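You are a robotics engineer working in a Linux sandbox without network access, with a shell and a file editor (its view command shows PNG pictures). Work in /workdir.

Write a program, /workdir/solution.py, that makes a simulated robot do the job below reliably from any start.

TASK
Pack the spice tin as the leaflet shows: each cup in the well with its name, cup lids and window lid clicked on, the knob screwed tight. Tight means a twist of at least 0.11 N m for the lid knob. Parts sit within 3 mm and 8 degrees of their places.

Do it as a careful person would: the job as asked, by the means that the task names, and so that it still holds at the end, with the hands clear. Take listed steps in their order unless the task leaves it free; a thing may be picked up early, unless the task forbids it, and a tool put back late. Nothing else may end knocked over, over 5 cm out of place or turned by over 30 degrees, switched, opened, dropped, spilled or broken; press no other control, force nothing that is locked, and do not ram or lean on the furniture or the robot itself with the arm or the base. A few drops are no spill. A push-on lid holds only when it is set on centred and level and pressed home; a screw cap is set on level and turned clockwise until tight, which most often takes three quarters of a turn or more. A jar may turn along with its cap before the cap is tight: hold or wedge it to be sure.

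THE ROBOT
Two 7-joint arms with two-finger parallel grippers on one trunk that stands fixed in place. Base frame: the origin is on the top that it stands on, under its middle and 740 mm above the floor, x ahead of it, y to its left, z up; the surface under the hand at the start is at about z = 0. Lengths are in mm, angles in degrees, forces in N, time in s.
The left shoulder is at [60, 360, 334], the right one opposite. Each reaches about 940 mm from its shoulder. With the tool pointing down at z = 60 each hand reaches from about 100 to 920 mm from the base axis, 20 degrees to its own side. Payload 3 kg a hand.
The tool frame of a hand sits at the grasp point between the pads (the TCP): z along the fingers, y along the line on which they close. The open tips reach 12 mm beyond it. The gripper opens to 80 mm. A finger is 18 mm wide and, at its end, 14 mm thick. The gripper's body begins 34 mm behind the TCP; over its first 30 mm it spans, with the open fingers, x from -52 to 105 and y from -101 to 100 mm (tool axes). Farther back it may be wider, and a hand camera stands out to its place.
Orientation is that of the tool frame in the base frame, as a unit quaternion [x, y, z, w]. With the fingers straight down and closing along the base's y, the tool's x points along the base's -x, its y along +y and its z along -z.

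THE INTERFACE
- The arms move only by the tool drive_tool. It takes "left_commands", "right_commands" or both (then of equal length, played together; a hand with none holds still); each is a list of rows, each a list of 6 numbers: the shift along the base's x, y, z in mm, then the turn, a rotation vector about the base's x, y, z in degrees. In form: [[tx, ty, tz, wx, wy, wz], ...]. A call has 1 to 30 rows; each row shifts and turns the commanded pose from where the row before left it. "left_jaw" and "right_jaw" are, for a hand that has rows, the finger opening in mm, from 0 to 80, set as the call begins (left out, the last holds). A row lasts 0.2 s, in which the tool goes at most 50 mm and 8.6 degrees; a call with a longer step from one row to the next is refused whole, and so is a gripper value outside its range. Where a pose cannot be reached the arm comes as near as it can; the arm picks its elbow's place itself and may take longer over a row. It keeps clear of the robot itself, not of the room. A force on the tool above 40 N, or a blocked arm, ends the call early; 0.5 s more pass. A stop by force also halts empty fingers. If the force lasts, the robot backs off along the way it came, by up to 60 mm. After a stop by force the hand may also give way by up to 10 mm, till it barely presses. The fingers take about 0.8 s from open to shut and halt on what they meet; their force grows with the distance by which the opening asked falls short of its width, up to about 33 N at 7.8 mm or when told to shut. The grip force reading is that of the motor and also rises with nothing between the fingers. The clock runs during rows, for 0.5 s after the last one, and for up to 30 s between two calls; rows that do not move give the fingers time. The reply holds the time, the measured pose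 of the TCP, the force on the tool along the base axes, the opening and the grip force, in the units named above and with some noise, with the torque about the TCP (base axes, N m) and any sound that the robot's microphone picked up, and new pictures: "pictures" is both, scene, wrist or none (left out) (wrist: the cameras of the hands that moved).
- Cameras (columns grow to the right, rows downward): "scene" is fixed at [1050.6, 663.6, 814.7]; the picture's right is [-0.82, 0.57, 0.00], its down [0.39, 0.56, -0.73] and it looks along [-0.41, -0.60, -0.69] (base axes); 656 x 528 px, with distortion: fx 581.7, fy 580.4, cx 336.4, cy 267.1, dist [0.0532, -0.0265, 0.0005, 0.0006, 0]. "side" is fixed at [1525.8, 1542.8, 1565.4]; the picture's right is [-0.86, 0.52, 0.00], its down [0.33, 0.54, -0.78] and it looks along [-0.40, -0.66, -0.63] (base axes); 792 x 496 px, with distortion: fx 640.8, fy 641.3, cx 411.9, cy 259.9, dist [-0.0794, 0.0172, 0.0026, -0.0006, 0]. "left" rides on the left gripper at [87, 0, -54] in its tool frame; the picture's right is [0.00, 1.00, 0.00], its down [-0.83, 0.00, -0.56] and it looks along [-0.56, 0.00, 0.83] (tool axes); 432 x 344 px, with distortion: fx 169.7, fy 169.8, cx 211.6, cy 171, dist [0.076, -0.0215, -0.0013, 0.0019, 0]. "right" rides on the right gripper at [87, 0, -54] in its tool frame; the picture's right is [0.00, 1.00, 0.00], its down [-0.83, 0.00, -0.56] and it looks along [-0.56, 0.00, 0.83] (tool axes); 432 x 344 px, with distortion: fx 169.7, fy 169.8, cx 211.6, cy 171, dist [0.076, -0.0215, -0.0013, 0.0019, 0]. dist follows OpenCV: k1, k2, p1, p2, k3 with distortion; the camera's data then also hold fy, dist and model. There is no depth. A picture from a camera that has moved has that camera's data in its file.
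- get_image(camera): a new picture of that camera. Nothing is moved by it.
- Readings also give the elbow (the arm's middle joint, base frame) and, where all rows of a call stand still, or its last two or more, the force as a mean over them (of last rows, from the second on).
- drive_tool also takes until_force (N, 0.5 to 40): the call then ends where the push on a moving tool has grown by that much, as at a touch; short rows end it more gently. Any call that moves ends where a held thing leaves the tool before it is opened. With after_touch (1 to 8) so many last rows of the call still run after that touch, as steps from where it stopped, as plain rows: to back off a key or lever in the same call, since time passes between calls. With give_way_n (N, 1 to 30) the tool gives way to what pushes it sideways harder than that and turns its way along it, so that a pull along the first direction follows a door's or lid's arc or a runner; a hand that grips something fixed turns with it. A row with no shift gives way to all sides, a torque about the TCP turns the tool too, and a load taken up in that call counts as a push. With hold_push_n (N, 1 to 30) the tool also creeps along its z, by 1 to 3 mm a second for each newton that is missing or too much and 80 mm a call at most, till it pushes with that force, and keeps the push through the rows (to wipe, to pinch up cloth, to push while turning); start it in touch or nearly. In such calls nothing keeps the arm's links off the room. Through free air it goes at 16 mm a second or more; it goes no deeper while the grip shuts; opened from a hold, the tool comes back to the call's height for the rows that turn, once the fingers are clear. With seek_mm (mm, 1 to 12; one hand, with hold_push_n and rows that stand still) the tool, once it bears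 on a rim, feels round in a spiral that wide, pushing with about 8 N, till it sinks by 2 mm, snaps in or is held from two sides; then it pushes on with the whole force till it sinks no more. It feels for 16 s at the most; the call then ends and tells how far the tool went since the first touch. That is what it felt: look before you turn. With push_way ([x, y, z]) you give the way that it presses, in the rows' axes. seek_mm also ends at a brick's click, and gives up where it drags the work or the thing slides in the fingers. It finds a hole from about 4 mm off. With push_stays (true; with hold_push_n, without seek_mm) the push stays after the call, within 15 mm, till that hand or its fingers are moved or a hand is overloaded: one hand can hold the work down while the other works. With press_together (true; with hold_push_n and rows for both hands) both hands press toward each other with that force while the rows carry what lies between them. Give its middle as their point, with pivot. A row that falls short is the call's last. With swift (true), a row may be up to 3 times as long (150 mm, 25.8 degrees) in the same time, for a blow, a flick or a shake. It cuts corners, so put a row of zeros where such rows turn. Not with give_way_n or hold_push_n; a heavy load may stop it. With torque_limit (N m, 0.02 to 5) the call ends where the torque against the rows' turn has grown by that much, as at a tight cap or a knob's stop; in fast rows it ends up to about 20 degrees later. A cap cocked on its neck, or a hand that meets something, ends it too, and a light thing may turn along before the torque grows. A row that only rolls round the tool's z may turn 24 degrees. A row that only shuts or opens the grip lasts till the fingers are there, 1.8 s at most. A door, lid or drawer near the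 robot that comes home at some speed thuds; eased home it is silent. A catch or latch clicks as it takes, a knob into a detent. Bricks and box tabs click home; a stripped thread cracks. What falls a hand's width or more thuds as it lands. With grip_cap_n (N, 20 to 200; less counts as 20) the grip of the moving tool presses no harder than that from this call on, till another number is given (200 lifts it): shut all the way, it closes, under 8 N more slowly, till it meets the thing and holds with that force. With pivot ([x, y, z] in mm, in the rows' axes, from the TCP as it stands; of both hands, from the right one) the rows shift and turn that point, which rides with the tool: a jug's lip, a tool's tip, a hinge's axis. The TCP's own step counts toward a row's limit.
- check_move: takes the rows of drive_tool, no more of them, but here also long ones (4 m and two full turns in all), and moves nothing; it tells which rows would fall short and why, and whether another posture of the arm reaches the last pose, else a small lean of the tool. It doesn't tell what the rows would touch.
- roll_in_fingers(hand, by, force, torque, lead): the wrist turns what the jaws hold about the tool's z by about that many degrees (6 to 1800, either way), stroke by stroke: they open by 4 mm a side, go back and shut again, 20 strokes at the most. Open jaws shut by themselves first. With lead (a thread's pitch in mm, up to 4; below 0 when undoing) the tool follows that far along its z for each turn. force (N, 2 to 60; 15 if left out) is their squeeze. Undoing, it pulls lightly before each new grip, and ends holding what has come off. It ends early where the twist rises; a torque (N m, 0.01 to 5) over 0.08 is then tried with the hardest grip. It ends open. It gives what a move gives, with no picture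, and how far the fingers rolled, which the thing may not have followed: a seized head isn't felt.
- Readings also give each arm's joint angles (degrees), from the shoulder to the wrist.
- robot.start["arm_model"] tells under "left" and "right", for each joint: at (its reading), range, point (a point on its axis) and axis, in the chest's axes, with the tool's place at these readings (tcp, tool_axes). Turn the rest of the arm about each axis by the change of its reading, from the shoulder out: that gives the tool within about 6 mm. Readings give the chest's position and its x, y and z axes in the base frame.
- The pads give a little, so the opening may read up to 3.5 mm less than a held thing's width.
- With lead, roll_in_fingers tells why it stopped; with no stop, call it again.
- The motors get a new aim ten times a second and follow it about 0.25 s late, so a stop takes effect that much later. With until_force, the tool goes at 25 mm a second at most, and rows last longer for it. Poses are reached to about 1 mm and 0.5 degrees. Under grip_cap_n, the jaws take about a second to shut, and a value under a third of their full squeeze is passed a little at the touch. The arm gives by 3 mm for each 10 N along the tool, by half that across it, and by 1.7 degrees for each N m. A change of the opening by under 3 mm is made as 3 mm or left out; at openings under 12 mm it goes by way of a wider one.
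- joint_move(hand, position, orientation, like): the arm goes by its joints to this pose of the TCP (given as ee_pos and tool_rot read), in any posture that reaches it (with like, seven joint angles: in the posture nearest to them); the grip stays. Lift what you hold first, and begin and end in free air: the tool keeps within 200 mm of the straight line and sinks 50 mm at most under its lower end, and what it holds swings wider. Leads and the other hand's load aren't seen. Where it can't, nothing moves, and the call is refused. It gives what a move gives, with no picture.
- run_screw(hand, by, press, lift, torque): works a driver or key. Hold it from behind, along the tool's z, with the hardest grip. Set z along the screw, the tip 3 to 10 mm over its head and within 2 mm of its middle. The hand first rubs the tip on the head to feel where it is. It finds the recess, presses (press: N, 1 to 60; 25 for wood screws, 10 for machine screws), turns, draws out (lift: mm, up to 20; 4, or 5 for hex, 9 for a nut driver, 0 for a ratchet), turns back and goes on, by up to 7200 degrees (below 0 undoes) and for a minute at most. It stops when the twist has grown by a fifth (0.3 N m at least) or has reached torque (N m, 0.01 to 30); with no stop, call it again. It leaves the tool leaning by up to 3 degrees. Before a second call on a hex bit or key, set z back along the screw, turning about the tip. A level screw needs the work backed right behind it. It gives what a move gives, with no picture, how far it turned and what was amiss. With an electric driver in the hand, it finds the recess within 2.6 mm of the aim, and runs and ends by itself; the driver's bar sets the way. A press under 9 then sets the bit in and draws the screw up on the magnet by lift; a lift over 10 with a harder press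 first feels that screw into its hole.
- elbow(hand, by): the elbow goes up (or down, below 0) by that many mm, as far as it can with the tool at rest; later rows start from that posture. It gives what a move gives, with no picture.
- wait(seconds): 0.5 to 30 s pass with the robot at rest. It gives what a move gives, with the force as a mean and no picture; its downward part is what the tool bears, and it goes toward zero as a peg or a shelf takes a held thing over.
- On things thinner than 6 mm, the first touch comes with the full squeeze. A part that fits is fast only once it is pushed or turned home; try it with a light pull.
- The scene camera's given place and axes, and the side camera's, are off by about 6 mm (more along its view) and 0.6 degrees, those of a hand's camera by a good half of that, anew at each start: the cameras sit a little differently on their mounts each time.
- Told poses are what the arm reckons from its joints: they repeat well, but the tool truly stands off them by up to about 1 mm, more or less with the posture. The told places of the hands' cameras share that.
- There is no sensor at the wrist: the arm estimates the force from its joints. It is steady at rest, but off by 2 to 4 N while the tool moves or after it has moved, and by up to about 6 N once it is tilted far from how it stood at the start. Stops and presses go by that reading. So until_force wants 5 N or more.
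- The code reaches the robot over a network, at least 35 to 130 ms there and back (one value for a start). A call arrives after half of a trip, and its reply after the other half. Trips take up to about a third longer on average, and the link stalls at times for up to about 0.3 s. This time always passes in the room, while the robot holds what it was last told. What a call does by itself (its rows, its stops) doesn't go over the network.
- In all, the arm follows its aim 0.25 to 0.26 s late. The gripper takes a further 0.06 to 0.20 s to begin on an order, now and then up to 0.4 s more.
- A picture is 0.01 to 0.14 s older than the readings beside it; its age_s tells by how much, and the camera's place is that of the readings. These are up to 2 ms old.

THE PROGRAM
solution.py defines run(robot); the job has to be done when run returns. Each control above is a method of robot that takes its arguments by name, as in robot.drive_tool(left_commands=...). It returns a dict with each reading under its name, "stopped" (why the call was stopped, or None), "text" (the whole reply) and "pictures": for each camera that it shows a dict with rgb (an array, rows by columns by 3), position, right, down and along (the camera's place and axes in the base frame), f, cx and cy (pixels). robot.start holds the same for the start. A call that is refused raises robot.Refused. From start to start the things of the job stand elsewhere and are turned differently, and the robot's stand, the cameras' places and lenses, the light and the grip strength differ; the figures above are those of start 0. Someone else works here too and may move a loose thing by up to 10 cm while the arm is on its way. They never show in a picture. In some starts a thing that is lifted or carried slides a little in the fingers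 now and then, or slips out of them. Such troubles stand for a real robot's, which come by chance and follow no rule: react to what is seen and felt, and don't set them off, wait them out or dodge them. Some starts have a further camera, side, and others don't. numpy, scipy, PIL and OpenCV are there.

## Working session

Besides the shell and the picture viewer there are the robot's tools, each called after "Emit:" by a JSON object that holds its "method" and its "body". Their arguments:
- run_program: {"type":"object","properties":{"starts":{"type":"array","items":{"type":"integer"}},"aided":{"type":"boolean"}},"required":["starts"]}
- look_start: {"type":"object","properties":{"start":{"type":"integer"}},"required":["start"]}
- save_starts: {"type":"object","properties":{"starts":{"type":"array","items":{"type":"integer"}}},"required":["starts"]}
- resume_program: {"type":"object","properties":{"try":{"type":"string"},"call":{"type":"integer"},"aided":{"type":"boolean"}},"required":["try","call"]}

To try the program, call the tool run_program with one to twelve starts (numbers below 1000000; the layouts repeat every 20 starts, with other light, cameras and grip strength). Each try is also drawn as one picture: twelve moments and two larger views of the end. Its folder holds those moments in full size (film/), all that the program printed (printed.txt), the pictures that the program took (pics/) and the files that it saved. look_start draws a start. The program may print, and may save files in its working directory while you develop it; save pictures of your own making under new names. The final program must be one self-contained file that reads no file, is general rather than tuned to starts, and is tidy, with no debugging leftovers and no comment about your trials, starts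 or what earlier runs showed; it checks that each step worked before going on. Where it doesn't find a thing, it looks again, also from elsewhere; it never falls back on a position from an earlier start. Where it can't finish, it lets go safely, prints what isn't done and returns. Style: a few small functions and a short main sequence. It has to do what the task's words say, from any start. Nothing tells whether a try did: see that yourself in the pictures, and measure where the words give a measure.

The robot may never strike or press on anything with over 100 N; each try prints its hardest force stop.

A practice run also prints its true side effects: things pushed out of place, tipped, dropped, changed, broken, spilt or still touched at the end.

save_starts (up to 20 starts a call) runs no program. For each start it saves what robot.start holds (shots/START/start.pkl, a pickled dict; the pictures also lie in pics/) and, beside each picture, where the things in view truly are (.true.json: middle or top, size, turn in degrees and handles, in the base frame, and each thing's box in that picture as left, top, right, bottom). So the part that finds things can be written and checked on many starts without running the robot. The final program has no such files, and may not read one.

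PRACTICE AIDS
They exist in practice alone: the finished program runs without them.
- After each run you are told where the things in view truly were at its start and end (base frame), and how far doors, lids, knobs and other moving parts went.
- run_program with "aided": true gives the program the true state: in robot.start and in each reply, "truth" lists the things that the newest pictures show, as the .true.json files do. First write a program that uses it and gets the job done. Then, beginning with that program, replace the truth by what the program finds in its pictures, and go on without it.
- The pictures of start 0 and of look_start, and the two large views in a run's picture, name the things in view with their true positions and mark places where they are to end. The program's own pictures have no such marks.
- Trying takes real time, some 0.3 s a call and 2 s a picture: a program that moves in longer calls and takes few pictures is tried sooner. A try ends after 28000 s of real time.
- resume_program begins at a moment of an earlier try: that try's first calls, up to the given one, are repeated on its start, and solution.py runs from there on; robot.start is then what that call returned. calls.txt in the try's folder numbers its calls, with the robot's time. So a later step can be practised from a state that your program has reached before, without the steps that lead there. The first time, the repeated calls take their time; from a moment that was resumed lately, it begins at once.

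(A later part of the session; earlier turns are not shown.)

```bash
cd /workdir && cat src/a_vision.py src/b_tin.py
```

```text
"""Packs the spice tin: cups, cup lids, inner lid, scoops, window lid, knob.

Lengths are in mm, angles in degrees, forces in N. A pose is a 4 x 4 matrix in the base frame; a part's
origin is the middle of its underside.
"""
from dataclasses import dataclass
from functools import cached_property
from itertools import chain, product

import cv2
import numpy as np
from scipy.optimize import least_squares
from scipy.spatial.transform import Rotation


class Trouble(Exception):
    """A step did not work."""


class OutOfReach(Trouble):
    """An arm did not get to a pose."""


class Astray(Trouble):
    """A part has left the fingers and is not known to sit where it should."""

    def __init__(self, arm, thing):
        super().__init__(f"the {thing.kind.name} has gone astray")
        self.arm, self.thing = arm, thing


# ---------------------------------------------------------------- geometry

def pose(position, yaw=0.0):
    matrix = np.eye(4)
    matrix[:3, :3] = Rotation.from_euler("z", yaw, degrees=True).as_matrix()
    matrix[:len(position), 3] = position
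    return matrix


def rolled(position, tilt):
    return nudged(pose(position), [0, 0, 0, tilt, 0, 0])


def nudged(matrix, change):
    """The pose shifted by change[:3] and turned about its origin by change[3:], in base axes."""
    result = matrix.copy()
    result[:3, 3] += change[:3]
    if len(change) > 3:
        result[:3, :3] = Rotation.from_rotvec(change[3:6], degrees=True).as_matrix() @ matrix[:3, :3]
    return result


def raised(matrix, z):
    return nudged(matrix, [0, 0, z - matrix[2, 3]])


def carry(matrix, points):
    return points @ matrix[:3, :3].T + matrix[:3, 3]


def heading(vector):
    return np.degrees(np.arctan2(vector[1], vector[0]))


def yaw_of(matrix):
    return heading(matrix[:, 0])


def tilt_of(matrix):
    return np.degrees(np.arccos(min(1.0, abs(matrix[2, 2]))))


def along(yaw):
    return np.array([np.cos(np.radians(yaw)), np.sin(np.radians(yaw))])


def wrap(angle, period=360):
    return (angle + period / 2) % period - period / 2


def apart(a, b):
    """The level distance between two poses."""
    return np.linalg.norm(a[:2, 3] - b[:2, 3])


# ---------------------------------------------------------------- outlines
# An outline has one row a point: x, y, z, the level normal that leads off the material, from which side
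# it is seen (a top edge from behind, a foot from in front, a mark from any), and how it looks (any edge,
# a thin bright line, or the border of wood).

TOP, MARK, FOOT = -1, 0, 1
EDGE, BRIGHT, WOOD = 0, 1, 2


def circle(radius, z, sort=TOP, look=EDGE, middle=(0, 0)):
    """A round edge; a negative radius is the edge of a hole."""
    count = int(np.clip(3 * abs(radius), 36, 200))
    out = along(np.arange(count) * 360 / count).T
    return np.c_[out * abs(radius) + middle, np.full(count, z), out * np.sign(radius),
                 np.tile([sort, look], (count, 1))]


def line(start, end, z, sort=TOP, look=EDGE, spacing=1.5):
    """A straight edge with the material on its left."""
    way = np.subtract(end, start, dtype=float)
    count = max(3, int(np.linalg.norm(way) / spacing))
    points = start + way * ((np.arange(count) + 0.5) / count)[:, None]
    normal = np.array([way[1], -way[0]]) / np.linalg.norm(way)
    return np.c_[points, np.tile([z, *normal, sort, look], (count, 1))]


def mirrored(outline, axis):
    twin = outline.copy()
    twin[:, [axis, axis + 3]] *= -1
    return np.vstack([outline, twin])


def moved(outline, where):
    return np.c_[carry(where, outline[:, :3]), outline[:, 3:5] @ where[:2, :2].T, outline[:, 5:]]


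def drum(where, radius, height):
    """Points round an upright cylinder at a pose."""
    return carry(where, np.vstack([circle(radius, 0), circle(radius, height)])[:, :3])


# ---------------------------------------------------------------- pictures

class View:
    """A picture of a hand's camera, with the camera's place corrected by the error of its mount."""

    def __init__(self, picture, tool, opening, mount):
        self.picture, self.tool = picture, tool
        self.lens = np.array([picture["f"], picture["fy"]])
        self.middle = np.array([picture["cx"], picture["cy"]])
        self.remount(mount)
        self.rgb = picture["rgb"].astype(np.float32)
        smooth = cv2.GaussianBlur(self.rgb, (0, 0), 0.7)
        self.slopes = [cv2.Sobel(smooth, -1, 1 - axis, axis, scale=1 / 8) for axis in (0, 1)]
        self.grey, self.yellow = smooth.mean(2), -tint(cv2.GaussianBlur(self.rgb, (0, 0), 1.2))[..., 1]
        self.grain = 1.5 * np.percentile(np.linalg.norm(self.slopes[0], axis=2), 40) + 0.3
        self.free = np.zeros(self.rgb.shape[:2], np.uint8)
        self.free[3:-40, 3:-3] = 1
        for side in (-1, 1):
            for depth, thick, half in (((13.5, -10), 15.5, 10.5), ((-8, -30), 32, 13)):
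                corners = [(x, side * (opening / 2 + y), z) for x in (-half, half) for y in (-1, thick) for z in depth]
                self.hide(carry(tool, np.array(corners)))

    def remount(self, mount):
        told = Rotation.from_matrix(np.array([self.picture[axis] for axis in ("right", "down", "along")]).T)
        self.eye = self.picture["position"] + told.apply(mount[:3])
        self.axes = (told * Rotation.from_rotvec(mount[3:], degrees=True)).as_matrix()
        return self

    def hide(self, points):
        """Leaves out the part of the picture that the body around these points covers."""
        points = points[(points - self.eye) @ self.axes[:, 2] > 15]
        if len(points):
            cv2.fillConvexPoly(self.free, cv2.convexHull(self.project(points).round().astype(np.int32)), 0)

    def project(self, points):
        seen = (points - self.eye) @ self.axes
        x, y = (seen[..., axis] / np.maximum(seen[..., 2], 1.0) for axis in (0, 1))
        k1, k2, p1, p2, k3 = self.picture["dist"]
        r2 = np.minimum(x * x + y * y, 3.2)
        gain = 1 + r2 * (k1 + r2 * (k2 + r2 * k3))
        bent = [x * gain + 2 * p1 * x * y + p2 * (r2 + 2 * x * x), y * gain + p1 * (r2 + 2 * y * y) + 2 * p2 * x * y]
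        return np.clip(np.stack(bent, -1) * self.lens + self.middle, -9000, 9000)

    def shows(self, points):
        return sample(self.free, self.project(points)) > 0

    def colours(self, points):
        return sample(self.rgb, self.project(points))

    def crossing(self, points, z):
        """Where the lines of sight to the points pass the height z."""
        share = (z - points[..., 2:]) / (self.eye[2] - points[..., 2:])
        return (points + share * (self.eye - points))[..., :2]

    def ground(self, z, step):
        """A level grid at height z over the part of the table that the picture shows well."""
        height = self.eye[2] - z
        middle = self.eye[:2] + 0.7 * height * self.axes[:2, 2]
        ticks = np.arange(-1.3 * height - 20, 1.3 * height + 20, step)
        x, y = np.meshgrid(middle[0] + ticks, middle[1] + ticks)
        return np.dstack([x, y, np.full_like(x, z)])

    @cached_property
    def table_distance(self):
        """For each pixel, how far it lies outside the bluish table top and the things amid it."""
        colour = tint(cv2.GaussianBlur(self.rgb, (0, 0), 2))
        blueness = colour[..., 1] - 0.5 * colour[..., 0]
        table = (blueness > np.percentile(blueness[self.free > 0], 75) - 0.14) & (self.free > 0)
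        table = cv2.morphologyEx(table.astype(np.uint8), cv2.MORPH_OPEN, np.ones((5, 5)))
        borders = cv2.findContours(table, cv2.RETR_EXTERNAL, cv2.CHAIN_APPROX_SIMPLE)[0]
        table = cv2.drawContours(0 * table, [border for border in borders if cv2.contourArea(border) > 2000], -1, 1, -1)
        table = cv2.morphologyEx(table, cv2.MORPH_CLOSE, np.ones((15, 15)))
        return cv2.distanceTransform(1 - table, cv2.DIST_L2, 3)

    def off_table(self, points):
        """Zero where the table is seen behind a point, so that nothing tall stands there; else up to 60."""
        return np.where(self.shows(points), np.minimum(sample(self.table_distance, self.project(points)), 60), 60)

    @cached_property
    def edge_ways(self):
        """For each pixel, the way that the edges near it run, as the cosine and sine of twice their angle."""
        du, dv = self.slopes
        weight = self.free / ((du * du + dv * dv).sum(2) + (3 * self.grain) ** 2)
        return cv2.GaussianBlur(np.dstack([(dv * dv - du * du).sum(2), -2 * (du * dv).sum(2)]) * weight[..., None], (0, 0), 1.2)

    def edginess(self, outline, places, axes):
        """For many poses at once, a rough measure of how well an outline runs along the picture's edges."""
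        def turned(vectors):
            return (axes @ vectors.T).transpose(0, 2, 1).astype(np.float32)

        points, normals = turned(outline[:, :3]) + places[:, None], turned(outline[:, 3:6] * [1, 1, 0])
        pixels = self.project(points)
        run = self.project(points + turned(np.cross([0, 0, 1], outline[:, 3:6]))) - pixels
        angle = 2 * np.arctan2(run[..., 1], run[..., 0])
        seen = ((self.eye - points) * normals).sum(-1) * outline[:, 5] >= 0
        way = np.vstack([sample(self.edge_ways, part) for part in np.array_split(pixels, 4)])
        return ((way[..., 0] * np.cos(angle) + way[..., 1] * np.sin(angle)) * seen).sum(1) / seen.sum(1)

    def slant(self, point):
        return np.linalg.norm(point[:2] - self.eye[:2]) / (self.eye[2] - point[2])


def sample(image, pixels):
    grid = np.atleast_2d(pixels).astype(np.float32)
    grid = grid.reshape(-1, grid.shape[-2], 2)
    return cv2.remap(image, grid, None, cv2.INTER_LINEAR).reshape(pixels.shape[:-1] + image.shape[2:])


def find_rings(view, radii, z, least=0.4, step=1.5):
    """The places, each with its score, where the picture shows concentric level circles of these radii."""
    grid = view.ground(z, step)
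    shown = cv2.erode(view.shows(grid).astype(np.float32), np.ones((3, 3)))
    pixels = view.project(grid)
    pixels_x, pixels_y = np.gradient(pixels, axis=1), np.gradient(pixels, axis=0)
    du, dv = (sample(slope, pixels) for slope in view.slopes)
    gx, gy = (du * way[..., :1] + dv * way[..., 1:] for way in (pixels_x, pixels_y))
    sharp = (du * du + dv * dv).sum(2)
    weight = shown * sharp / (sharp + (2 * view.grain) ** 2) / ((gx * gx + gy * gy).sum(2) + 1e-6)
    ticks = np.arange(-int(max(radii) / step) - 3, int(max(radii) / step) + 4) * step
    x, y = np.meshgrid(ticks, ticks)
    band = sum(np.exp(-((np.hypot(x, y) - radius) / step) ** 2) / radius for radius in radii)
    band, angle = band / band.sum(), 2 * np.arctan2(y, x)

    def swept(field, kernel):
        return cv2.filter2D(field.astype(np.float32), -1, kernel.astype(np.float32), borderType=cv2.BORDER_CONSTANT)

    score = swept((gx * gx - gy * gy).sum(2) * weight, band * np.cos(angle))
    score += swept(2 * (gx * gy).sum(2) * weight, band * np.sin(angle))
    score /= np.maximum(swept(shown, band), 0.8 if max(radii) < 50 else 0.45)
    peaks = (score > least) & (score == cv2.dilate(score, np.ones((17, 17))))
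    return sorted(zip(score[peaks], map(tuple, grid[peaks][:, :2])), reverse=True)


def find_edges(view, points, normals, looks, reach):
    """For each outline point: the edge or line nearest to it in the picture, its direction, and if there is one."""
    pixels = view.project(points)
    run, out = (view.project(points + way) - pixels for way in (np.cross([0, 0, 0.2], normals), normals))
    across = np.c_[run[:, 1], -run[:, 0]] / (np.linalg.norm(run, axis=1)[:, None] + 1e-9)
    across *= np.where((out * across).sum(1) < 0, -1, 1)[:, None]
    spread = np.maximum(reach * (out * across).sum(1), 0.8)
    ticks = np.linspace(-2.5, 2.5, 41)
    probes = pixels[:, None] + across[:, None] * (spread[:, None] * ticks)[..., None]

    def profile(image, shift=0.0):
        return sample(image, probes + shift * across[:, None])

    (du, dv), nu, nv = map(profile, view.slopes), across[:, None, :1], across[:, None, 1:]
    step = np.sqrt(np.maximum(((du * nu + dv * nv) ** 2 - (du * nv - dv * nu) ** 2).sum(2), 0))
    inner, middle, outer = (profile(view.grey, shift) for shift in (-2.5, 0, 2.5))
    ridge = (middle - (inner + outer) / 2) * (middle > np.maximum(inner, outer))
    strength = cv2.GaussianBlur(np.where(looks[:, None] == BRIGHT, ridge, step), (7, 1), 1.2)
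    inner, outer = (profile(view.yellow, shift) for shift in (-3, 3))
    likely = (strength > 1.7 * view.grain) & ((looks[:, None] != WOOD) | (inner > np.maximum(outer + 0.08, 0.2)))
    likely &= (strength >= np.roll(strength, 1, 1)) & (strength > np.roll(strength, -1, 1))
    merit = (likely * np.sqrt(strength) * np.exp(-ticks ** 2 / 2))[:, 1:-1]
    rows, best = np.arange(len(points)), merit.argmax(1) + 1
    before, peak, after = (strength[rows, best + offset] for offset in (-1, 0, 1))
    fine = np.clip((before - after) / (2 * (before - 2 * peak + after) - 1e-9), -0.5, 0.5)
    return pixels + across * (spread * (ticks[best] + fine / 8))[:, None], across, merit.max(1) > 0


def in_sight(view, outline, where):
    """The points of an outline at a pose that this view shows as clean edges."""
    points, normals = carry(where, outline[:, :3]), outline[:, 3:5] @ where[:3, :2].T
    toward = view.eye - points
    facing = (toward * normals).sum(1) / np.abs(toward @ where[:3, 2])
    keep = view.shows(points) & (facing * outline[:, 5] > -0.04)
    return outline[keep], points[keep], normals[keep]


def adjust(scene, spreads, reaches):
    """Finds the changes for which the outlines of scene(changes) lie on the edges of their pictures.

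    scene gives a list of (view, outline, pose); spreads say how large each change may well be.
    Returns the changes and the share of the outlines' points that met an edge.
    """
    spreads, change, quality = np.array(spreads, float), np.zeros(len(spreads)), 0.0
    for reach in reaches:
        marks, count = [], 0
        for view, outline, where in scene(change):
            least = len(outline) / 4
            outline, points, normals = in_sight(view, outline, where)
            count += max(len(points), least)
            pixels, across, found = find_edges(view, points, normals, outline[:, 6], reach) if len(points) else [points] * 3
            marks.append([values[found] for values in (outline[:, :3], pixels, across)] if len(points) else None)
        if sum(len(mark[0]) for mark in marks if mark) < 12:
            return change, 0.0

        def misses(scaled):
            return np.concatenate([((view.project(carry(where, mark[0])) - mark[1]) * mark[2]).sum(1)
                                   for (view, _, where), mark in zip(scene(scaled * spreads), marks) if mark])

        def robust(scaled):
            miss, soft = misses(scaled), max(0.35, 0.5 * reach)
            return np.r_[np.sign(miss) * soft * np.sqrt(np.log1p((miss / soft) ** 2)), 0.7 * scaled]

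        scaled = least_squares(robust, change / spreads, method="lm", xtol=1e-4, ftol=1e-4).x
        change, quality = scaled * spreads, (np.abs(misses(scaled)) < 0.8).sum() / count
    return change, quality


def fit(views, outline, guess, spreads=(5, 5, 0, 0, 0, 0), reaches=(2, 1.2, 0.8, 0.8)):
    """The pose near guess at which the outline lies on the pictures' edges, and how well it does.

    spreads say how far it may well be shifted along its own axes and turned about them.
    """
    loose = np.nonzero(spreads)[0]

    def changed(change):
        full = np.zeros(6)
        full[loose] = change
        return guess @ nudged(np.eye(4), full)

    change, quality = adjust(lambda change: [(view, outline, changed(change)) for view in views],
                             np.take(spreads, loose), reaches)
    return changed(change), quality


def around(guess, shift):
    return [guess] + [guess @ pose(shift * along(way)) for way in (0, 90, 180, 270)]


def best_fit(views, outlines, guesses, *how):
    """The best fit of any of the outlines from any of the guesses; a later one must be clearly better."""
    return first_of_the_best([fit(views, outline, guess, *how) for guess in guesses for outline in outlines])


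def first_of_the_best(fits):
    most = max(quality for _, quality in fits)
    return next(result for result in fits if result[1] > most - 0.04)


def tint(rgb):
    """Red and blue against green, and a fifth of the brightness, as logarithms."""
    logs = np.log(rgb + 4.0) - np.log(132)
    return np.stack([logs[..., 0] - logs[..., 1], logs[..., 2] - logs[..., 1], logs.mean(-1) / 5], -1)


# ---------------------------------------------------------------- the tin

SPICES = {"turmeric": (0.29, -1.10, -0.08), "chilli": (0.87, -0.18, -0.18), "mint": (-0.21, -0.52, -0.14),
          "cumin": (0.30, -0.36, -0.14), "salt": (0.02, -0.03, 0.04), "mustard": (0.07, -0.05, -0.24),
          "rock salt": (0.33, -0.05, -0.08)}
WELLS = dict(zip(SPICES, [np.zeros(2)] + [66 * along(60 * place) for place in range(6)]))
TIN_RADIUS, TIN_RIM, TIN_LEDGE, TIN_FLOOR, WELL_TOP = 107.0, 82.0, 58.0, 4.0, 12.0
TIN_OUTLINE = circle(105.2, TIN_RIM, MARK, BRIGHT)


def well_pose(tin, name, z=TIN_FLOOR):
    return tin @ pose([*WELLS[name], z])


def seen_inside(view, tin, outline):
    """The part of an outline in the tin that its wall does not hide."""
    passing = view.crossing(carry(tin, outline[:, :3]), TIN_RIM)
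    return outline[np.linalg.norm(passing - tin[:2, 3], axis=1) < TIN_RADIUS - 4]


def label_outline(view, tin, filled=()):
    """The edges of the labels, but for what the wells' rings and the cups hide."""
    labels = np.vstack([circle(24.8, TIN_FLOOR, MARK, EDGE, middle) for middle in WELLS.values()])
    points = carry(tin, labels[:, :3])

    def off_wells(z, names):
        return np.array([np.linalg.norm(view.crossing(points, z) - well_pose(tin, name)[:2, 3], axis=1)
                         for name in names]).reshape(-1, len(points)).min(0, initial=99)

    clear = (off_wells(WELL_TOP + 1, SPICES) < 26.5) & (off_wells(20, filled) > 28) & (off_wells(40, filled) > 28)
    return seen_inside(view, tin, labels[clear])


def find_open_tin(view, filled=(), step=2.0):
    """The pose at which the colours of the labels, or of the cups on them, are seen best, or None."""
    grid, margin = view.ground(TIN_FLOOR, step), 34
    ticks = np.arange(-13, 14) * step
    disc = (np.hypot(*np.meshgrid(ticks, ticks)) < 24).astype(np.float32)
    likeness = {}
    for name, colour in SPICES.items():
        points = grid + [0, 0, 30 * (name in filled)]
        miss = np.linalg.norm(tint(view.colours(points)) - colour, axis=-1)
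        alike = (np.exp(-(miss / 0.25) ** 2) * view.shows(points)).astype(np.float32)
        likeness[name] = np.pad(cv2.filter2D(alike, -1, disc / disc.sum()), margin)
    size, best = len(grid), (1.8, None)
    for yaw in range(0, 360, 3):
        match = 0
        for name in SPICES:
            column, row = np.round(well_pose(pose([0, 0], yaw), name)[:2, 3] / step).astype(int) + margin
            match = match + likeness[name][row:row + size, column:column + size]
        if match.max() > best[0]:
            best = match.max(), pose(grid.reshape(-1, 3)[match.argmax(), :2], yaw)
    return best[1]


def sight_labels(view):
    """The pose of the empty tin as a camera with an unknown error sees it, or None."""
    tin = find_open_tin(view)
    if tin is None:
        return None
    ray = (view.eye - tin[:3, 3]) / view.eye[2]
    guesses = [nudged(tin, ray * rise) for rise in (0, -4.5, 4.5, -9, 9)]
    tin, quality = best_fit([view], [label_outline(view, tin)], guesses, (5, 5, 4, 0, 0, 4), (2, 1.5, 1, 1))
    return tin if quality > 0.7 else None


def calibrate(views):
    """The error of a camera's mount and the tin's pose, from views of the empty tin from several sides."""
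    middles = np.array([[*middle, TIN_FLOOR] for middle in WELLS.values()])
    sightings = [(view, tin, view.project(carry(tin, middles)))
                 for view in views if (tin := sight_labels(view)) is not None]
    if len(sightings) < 3:
        raise Trouble("the tin's labels were not seen from enough sides")
    first = pose(sightings[0][1][:2, 3], yaw_of(sightings[0][1]))
    spreads = np.array([4, 4, 4, 0.4, 0.4, 0.4, 20, 20, 5])

    def tin_at(values):
        return nudged(first, [values[6], values[7], 0, 0, 0, values[8]])

    def misses(values):
        return np.concatenate([(view.remount(values[:6]).project(carry(tin_at(values), middles)) - pixels).ravel()
                               for view, _, pixels in sightings] + [values / spreads])

    rough = least_squares(misses, np.zeros(9), loss="soft_l1").x
    labels = [label_outline(view.remount(rough[:6]), tin_at(rough)) for view, _, _ in sightings]
    change, quality = adjust(lambda change: [(view.remount((rough + change)[:6]), outline, tin_at(rough + change))
                                             for (view, _, _), outline in zip(sightings, labels)],
                             spreads, (1.5, 1, 0.8, 0.8))
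    if quality < 0.6:
        raise Trouble("the views of the tin do not agree")
    trace('calibrated', (rough + change)[:6], quality, len(sightings))  #DBG
    return (rough + change)[:6], tin_at(rough + change)
```

```bash
cd /workdir && cat src/c_parts.py
```

```text
# ---------------------------------------------------------------- the loose parts

@dataclass(eq=False)
class Kind:
    name: str
    outlines: list  # the ways it may look; the last one is how it looks between the fingers
    rings: tuple    # the radii of the circles that it is found by, and their height
    body: list      # the upright cylinders that it fills: x, y, radius, height
    grip: tuple     # where the TCP takes it, in its own axes
    width: float    # what the hand reads when it holds it
    opening: float  # the opening with which the hand comes
    hover: float    # the height of the TCP from which it and its place are looked at
    round: bool = True

    @property
    def tops(self):
        """The ways it may look in the tin, where a well hides the foot of a cup."""
        return CUP_RIMS if self is CUP else self.outlines

    @property
    def radius(self):
        return max(np.hypot(x, y) + radius for x, y, radius, _ in self.body)

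    @property
    def height(self):
        return max(height for *_, height in self.body)


CRADLE_OFFSET, INNER_PLATE, CUP_LID_SEAT, WINDOW_SEAT = 48.0, 4.0, 30.3, 72.0
KNOB_START, KNOB_THREAD, KNOB_PITCH, KNOB_TWIST = 30.7, 1400.0, 1.0, 0.2
HOLLOW = 0.28  # how much darker than its handle the open bowl of a scoop looks at the least
BODY_OVER_RIM, WINDOW_TOP, STUD_FOOT = 49.5, 86.7, WINDOW_SEAT + KNOB_START

CUP_RIMS = [np.vstack([circle(25, 35.7, TOP, BRIGHT), circle(25, 33, FOOT, BRIGHT)]),
            np.vstack([circle(-24.2, 35.6, MARK), circle(25.7, 35), circle(25.9, 30.3, FOOT)])]
CRADLE = mirrored(mirrored(np.vstack([
    line((42.8, 0), (42.8, 13), 8.9), line((42, 13.45), (16, 13.45), 8.9),
    line((16, 10.6), (39, 10.6), 8.9), line((39.9, 10), (39.9, 0), 8.9)]), 0), 1)
CRADLES = mirrored(moved(CRADLE, pose([0, CRADLE_OFFSET])), 1)
CRADLE_ENDS = [(x, side * CRADLE_OFFSET, 14, 9) for x in (-30, 30) for side in (-1, 1)]
SCOOP_OUTLINE = mirrored(np.vstack([
    line((36.9, 0), (36.9, 4), 12.3, TOP, WOOD, 0.4), line((37.6, 0), (37.6, 4), 1.2, FOOT, WOOD, 0.4),
    line((34, 5.7), (-3, 5.7), 10.6, TOP, WOOD), line((34, 5.9), (-3, 5.9), 2, FOOT, WOOD),
    line((-10, 8.8), (-33, 8.8), 9.5, TOP, WOOD), line((-12, 8.9), (-30, 8.9), 2.4, FOOT, WOOD),
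    line((-37.9, 3.5), (-37.9, 0), 2.7, MARK, WOOD, 0.4),
    line((-33, 6.9), (-16, 6.9), 12.8), line((-11.3, 4), (-11.3, 0), 13, FOOT, EDGE, 0.8)]), 1)

CUP = Kind("cup", [np.vstack([rim, circle(26.2, 4, FOOT)]) for rim in CUP_RIMS],
           ((25.8, 23.8), 34), [(0, 0, 26, 36)], (0, 0, 40.5), 51, 68, 135)
CUP_LID = Kind("cup lid", [np.vstack([circle(26.2, 9, MARK), circle(-20.3, 9, MARK), circle(6.4, 19.3)])],
               ((26.2, 20.3), 9), [(0, 0, 26, 9), (0, 0, 7, 20)], (0, 0, 23), 12.5, 30, 135)
INNER_LID = Kind("inner lid", [np.vstack([circle(102.8, 4.2), circle(-95.9, 4.2, MARK), CRADLES])],
                 ((102.8, 95.9), 4), [(0, 0, 103, 5), (0, 0, 9, 19), *CRADLE_ENDS], (0, 0, 18.5), 16.8, 36, 145, round=False)
SCOOP = Kind("scoop", [SCOOP_OUTLINE], None,
             [(x, 0, 10, 13) for x in (-29, -15, 0, 15, 29)], (4.5, 0, 14.5), 10.9, 30, 125, round=False)
WINDOW_LID = Kind("window lid", [np.vstack([circle(107.7, 14.7), circle(-84.7, 14.7, MARK)])],
                  ((107.7, 84.7), 14.7), [(0, 0, 108, 15), (0, 0, 10, 40)], (0, 0, 29), 19.1, 40, 155)
KNOB = Kind("knob", [np.vstack([circle(14.6, 21.7), circle(14.6, 13.7, FOOT)])],
            ((14.6,), 20), [(0, 0, 15, 24)], (0, 0, 22), 28.4, 48, 155)
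KINDS = CUP, CUP_LID, INNER_LID, SCOOP, WINDOW_LID, KNOB
LOOSE_FITS = CUP, INNER_LID, SCOOP


@dataclass(eq=False)
class Thing:
    kind: Kind
    name: str
    pose: np.ndarray
    score: float = 1.0


def cradles_yaw(view, lid):
    """The inner lid's pose, turned to where its red cradles are seen."""
    walls = np.c_[CRADLES[:, :2] - 1.5 * CRADLES[:, 3:5], CRADLES[:, 2]]
    points = np.array([carry(lid @ pose([0, 0], yaw), walls) for yaw in range(180)])
    redness = np.clip(tint(view.colours(points))[..., 0], 0, 0.6) * view.shows(points)
    return lid @ pose([0, 0], redness.mean(1).argmax())


def find_scoops(view, z=0):
    """The poses of slim wooden things of a scoop's length; x leads from the bowl to the handle."""
    grid = view.ground(z + 8, 1.0)
    colour = tint(view.colours(grid))
    wood = (colour[..., 0] - colour[..., 1] > 0.38) & (colour[..., 1] < -0.15) & view.shows(grid)
    count, blobs, stats, _ = cv2.connectedComponentsWithStats(wood.astype(np.uint8))
    for blob in range(1, count):
        if 600 < stats[blob, cv2.CC_STAT_AREA] < 2400:
            points = grid[blobs == blob][:, :2]
            way = np.linalg.svd(points - points.mean(0), full_matrices=False)[2]
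            length, width = ((points - points.mean(0)) @ way.T).T
            if 66 < np.ptp(length) < 92 and np.ptp(width) < 34:
                middle = (length.min() + length.max()) / 2
                ends = [width[(np.abs(length - middle - side * 20) < 10)].std() for side in (-1, 1)]
                yield pose([*(points.mean(0) + middle * way[0]), z], heading(way[0] * np.sign(ends[0] - ends[1])))


def candidates(view, kind):
    """Rough poses on the table, each with a score, at which a thing of this kind may stand."""
    if kind is SCOOP:
        return [(0.9, guess) for guess in find_scoops(view)]
    found = [(score, pose(middle)) for score, middle in find_rings(view, *kind.rings, least=0.5)[:12]]
    return [(score, cradles_yaw(view, guess)) for score, guess in found] if kind is INNER_LID else found


def colour_of(view, where, radius, z):
    return np.median(tint(view.colours(drum(where @ pose([0, 0, z]), radius, 0))), 0)


def spice_of(view, cup):
    colour = colour_of(view, cup, 9, 33)
    return min(SPICES, key=lambda name: np.linalg.norm(colour - SPICES[name]))


def is_dark(view, knob):
    return colour_of(view, knob, 8, 22)[2] < colour_of(view, knob, 32, 0)[2] - 0.07


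def distinct(things):
    """Of things that overlap, the one seen best."""
    kept = []
    for thing in sorted(things, key=lambda thing: -thing.score - 0.2 * (thing.kind is not KNOB)):
        reaches = [10 if item.kind is SCOOP else 0.8 * item.kind.radius for item in [thing] + kept]
        if all(apart(thing.pose, other.pose) > reaches[0] + reach for other, reach in zip(kept, reaches[1:])):
            kept.append(thing)
    return kept


def locate(view, kind, guess, outlines=None):
    """The level pose near guess at which the picture shows a part, and how well it does."""
    guesses = [guess @ pose([shift, 0]) for shift in ((0, -4, 4) if kind is SCOOP else (0,))]
    return best_fit([view], outlines or kind.outlines, guesses, (4, 4, 0, 0, 0, 4 * (not kind.round)))


def locate_freely(views, kind, guesses):
    """The pose near the guesses, at any height and tilt, at which several pictures show a part."""
    return best_fit(views, kind.tops, guesses, (4, 4, 4, 6, 6, 4 * (not kind.round)))


def search(views, kind, near, others, count=60000):
    """Looks for a part that has fallen near a pose and may lie aslant; the parts at the other poses are not it."""
    random = np.random.default_rng(0)
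    outline = kind.tops[-1][::len(kind.tops[-1]) // 40]

    def vacant(places):
        taken = np.reshape([other[:3, 3] for other in others], (-1, 3))
        return np.linalg.norm(places[..., None, :] - taken, axis=-1).min(-1, initial=99) > 14

    def best_of(places, turns, keep):
        upright = turns.as_matrix()[:, 2, 2]
        lowest = places[:, 2] - (kind is not SCOOP) * 0.8 * kind.radius * np.sqrt(np.maximum(1 - upright ** 2, 0))
        possible = vacant(places) & (lowest > -3) & (upright > 0.7)
        places, turns = places[possible], turns[possible]
        order = np.argsort(-sum(view.edginess(outline, places, turns.as_matrix()) for view in views))[:keep]
        return places[order], turns[order]

    def drawn():
        places = np.c_[random.normal(near[:2, 3], 35, (count, 2)), random.uniform(-2, 95, count)]
        tipping = np.c_[random.normal(0, 1, (count, 2)) * random.choice([2, 8, 18], (count, 1)), np.zeros(count)]
        spin = Rotation.from_euler("z", random.uniform(0, 360, count), degrees=True)
        return places, Rotation.from_rotvec(tipping, degrees=True) * spin

    found = [near]
    for _ in range(8):
        places, turns = best_of(*drawn(), 150)
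        for spread in (4, 3, 2, 1.5, 1, 0.7):
            picks = np.arange(40 * len(places)) % len(places)
            shakes = random.normal(0, spread, (len(picks), 6)) * (np.arange(len(picks)) >= len(places))[:, None]
            twists = Rotation.from_rotvec(shakes[:, 3:] / kind.radius)
            places, turns = best_of(places[picks] + shakes[:, :3], twists * turns[picks], 100)
        found.append(nudged(pose(places[0]), [0, 0, 0, *turns[0].as_rotvec(degrees=True)]))
    fits = [locate_freely(views, kind, [guess]) for guess in found]
    return first_of_the_best([(where, quality * vacant(where[:3, 3])) for where, quality in fits])


def find_things(view, known=()):
    """The loose parts that stand on the table in a picture; the known ones are tried at their places, too."""
    things = []
    for kind in KINDS:
        for score, guess in candidates(view, kind) + [(0.7, thing.pose) for thing in known if thing.kind is kind]:
            slant = view.slant(guess[:3, 3])
            on_table = (view.off_table(drum(guess, kind.radius + 8, 0)) == 0).mean() > 0.25
            if slant > 1.15 or not on_table or kind is KNOB and not is_dark(view, guess):
                continue
            where, quality = locate(view, kind, guess)
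            if quality > 0.5 and score + quality > 1.25:
                name = spice_of(view, where) if kind is CUP else kind.name
                things.append(Thing(kind, name, where, (score + quality) / 2 - 0.1 * slant))
    return distinct(things)


# ---------------------------------------------------------------- parts that have tipped over

def turned_piece(*edges):
    return np.vstack([circle(radius, z)[::2] for radius, z in edges])[:, :3]


def block(*sides):
    return np.array(list(product(*sides)), float)


# The convex pieces of the small parts, each with how far it shows the part's own colour.
PIECES = {
    CUP: [(turned_piece((24, 0)), 0), (turned_piece((25, 0), (26.2, 4)), 0.3), (turned_piece((26.2, 4), (26.2, 30.3)), 1),
          (turned_piece((26, 30.3), (25.7, 36)), 0.3), (turned_piece((23, 36)), 1)],
    CUP_LID: [(turned_piece((22, 0), (26.2, 9)), 1), (turned_piece((6.4, 9), (6.4, 19.5)), 1)],
    SCOOP: [(block((-37, -10), (-8.8, 8.8), (0, 12.8)), 1), (block((-10, 37.5), (-5.8, 5.8), (0, 12.3)), 1)],
    KNOB: [(turned_piece((8.5, 0), (8.5, 11)), 1), (turned_piece((8.5, 11), (14.6, 13.7), (14.6, 21.7)), 1)]}
RESTING_TILTS = {CUP: (0, 65, 90, 180), SCOOP: (0, 90, 180, 270), KNOB: (0, 66, 90, 180)}
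COLOURS = {**SPICES, "scoop": (0.35, -0.42, 0.03), "knob": (0, 0, -0.25)}
LID_ON_ITS_BACK = np.vstack([circle(26.2, 12, MARK), circle(-20, 19.6, MARK), circle(6.8, 11, MARK)])


def lowest_point(kind, where):
    return min(carry(where, points)[:, 2].min() for points, _ in PIECES[kind])


def either_way_up(view, lid):
    """The pose of a cup lid seen on the table, turned over if it looks more like one on its back."""
    where, quality = best_fit([view], [LID_ON_ITS_BACK], around(lid, 3))
    return where @ rolled([0, 0, 19.5], 180) if quality > locate(view, CUP_LID, lid)[1] + 0.08 else lid


def hollowness(views, scoop):
    """How much darker than the handle a scoop's bowl looks in the pictures that face its open side."""
    def brightness(view, xs):
        return np.percentile(5 * tint(view.colours(carry(scoop, block(xs, (-3, 0, 3), (12.3,)))))[:, 2], 30)

    ways = [view.eye - scoop[:3, 3] for view in views]
    facing = [view for view, way in zip(views, ways) if way @ scoop[:3, 2] > 0.25 * np.linalg.norm(way)]
    return np.mean([brightness(view, (0, 8, 16, 24)) - brightness(view, (-28, -24, -20, -16)) for view in facing] or [HOLLOW])


def likeness(view, grid, thing):
    """How far each point of a grid differs from the usual colour there toward that of a part, from 0 to 1."""
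    colours, shown = tint(view.colours(grid)), view.shows(grid)
    table = view.off_table(grid) == 0
    usual = np.median(colours[table if table.sum() > shown.sum() / 2 else shown], 0)
    way = COLOURS[thing.name] - usual
    return np.clip((colours - usual) @ way / max(way @ way, 0.03) / 0.7, 0, 1).astype(np.float32)


def patches(view, thing, z):
    """The middles of the patches at a height that have about the colour and the size of a part."""
    grid, kind = view.ground(z, 1.0), thing.kind
    alike = ((likeness(view, grid, thing) > 0.6) & view.shows(grid)).astype(np.uint8)
    count, blobs, stats, _ = cv2.connectedComponentsWithStats(cv2.morphologyEx(alike, cv2.MORPH_OPEN, np.ones((7, 7))))
    return [grid[blobs == blob][:, :2].mean(0) for blob in range(1, count)
            if stats[blob, cv2.CC_STAT_AREA] > 350 and stats[blob, 2:4].max() < 2 * kind.radius + kind.height]


def tipped_pose(views, thing, spot, floors, window):
    """The pose, within a window round a spot and on one of the floors, in which a part fits the pictures best."""
    kind, half = thing.kind, int(1.25 * thing.kind.radius) + 12
    ticks = np.arange(-half - window, half + window)

    def sharp(image):
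        return cv2.GaussianBlur(image, (0, 0), 0.8) - cv2.GaussianBlur(image, (0, 0), 2.8)

    def shape(view, where, level):
        image, toward = np.zeros((2 * half, 2 * half), np.uint8), (view.eye - where[:3, 3]) @ where[:3, :3]
        for points, shade in sorted(PIECES[kind], key=lambda piece: piece[0].mean(0) @ toward):
            corners = 8 * (view.crossing(carry(where, points), level) - spot + half)
            cv2.fillConvexPoly(image, cv2.convexHull(corners.astype(np.int32)), 255 * shade, cv2.LINE_AA, 3)
        return sharp(image.astype(np.float32))

    fits = []
    for floor in floors:
        level = floor + kind.height / 2
        grid = np.dstack([*np.meshgrid(spot[0] + ticks, spot[1] + ticks), np.full((len(ticks),) * 2, level)])
        images = [sharp(likeness(view, grid, thing)) for view in views]
        for tilt, yaw in product(RESTING_TILTS[kind], range(0, 360, 6)):
            if kind.round and tilt % 180 == 0 and (yaw or len(floors) > 1):
                continue
            where = pose(spot, yaw) @ rolled([0, 0, 0], tilt) @ pose([0, 0, -kind.height / 2])
            where[2, 3] += floor - lowest_point(kind, where)
            match = np.mean([cv2.matchTemplate(image, shape(view, where, level), cv2.TM_CCORR_NORMED)
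                             for view, image in zip(views, images)], axis=0)
            _, quality, _, corner = cv2.minMaxLoc(match)
            fits.append((nudged(where, [*(np.array(corner) - window), 0]), quality))
    if kind is SCOOP:
        fits = [(where, quality * (1 + min(hollowness(views, where), 0.8) / 2)) for where, quality in fits]
    _LAST_FITS[:] = fits  #DBG
    return max(fits, key=lambda result: result[1])
_LAST_FITS = []  #DBG
```

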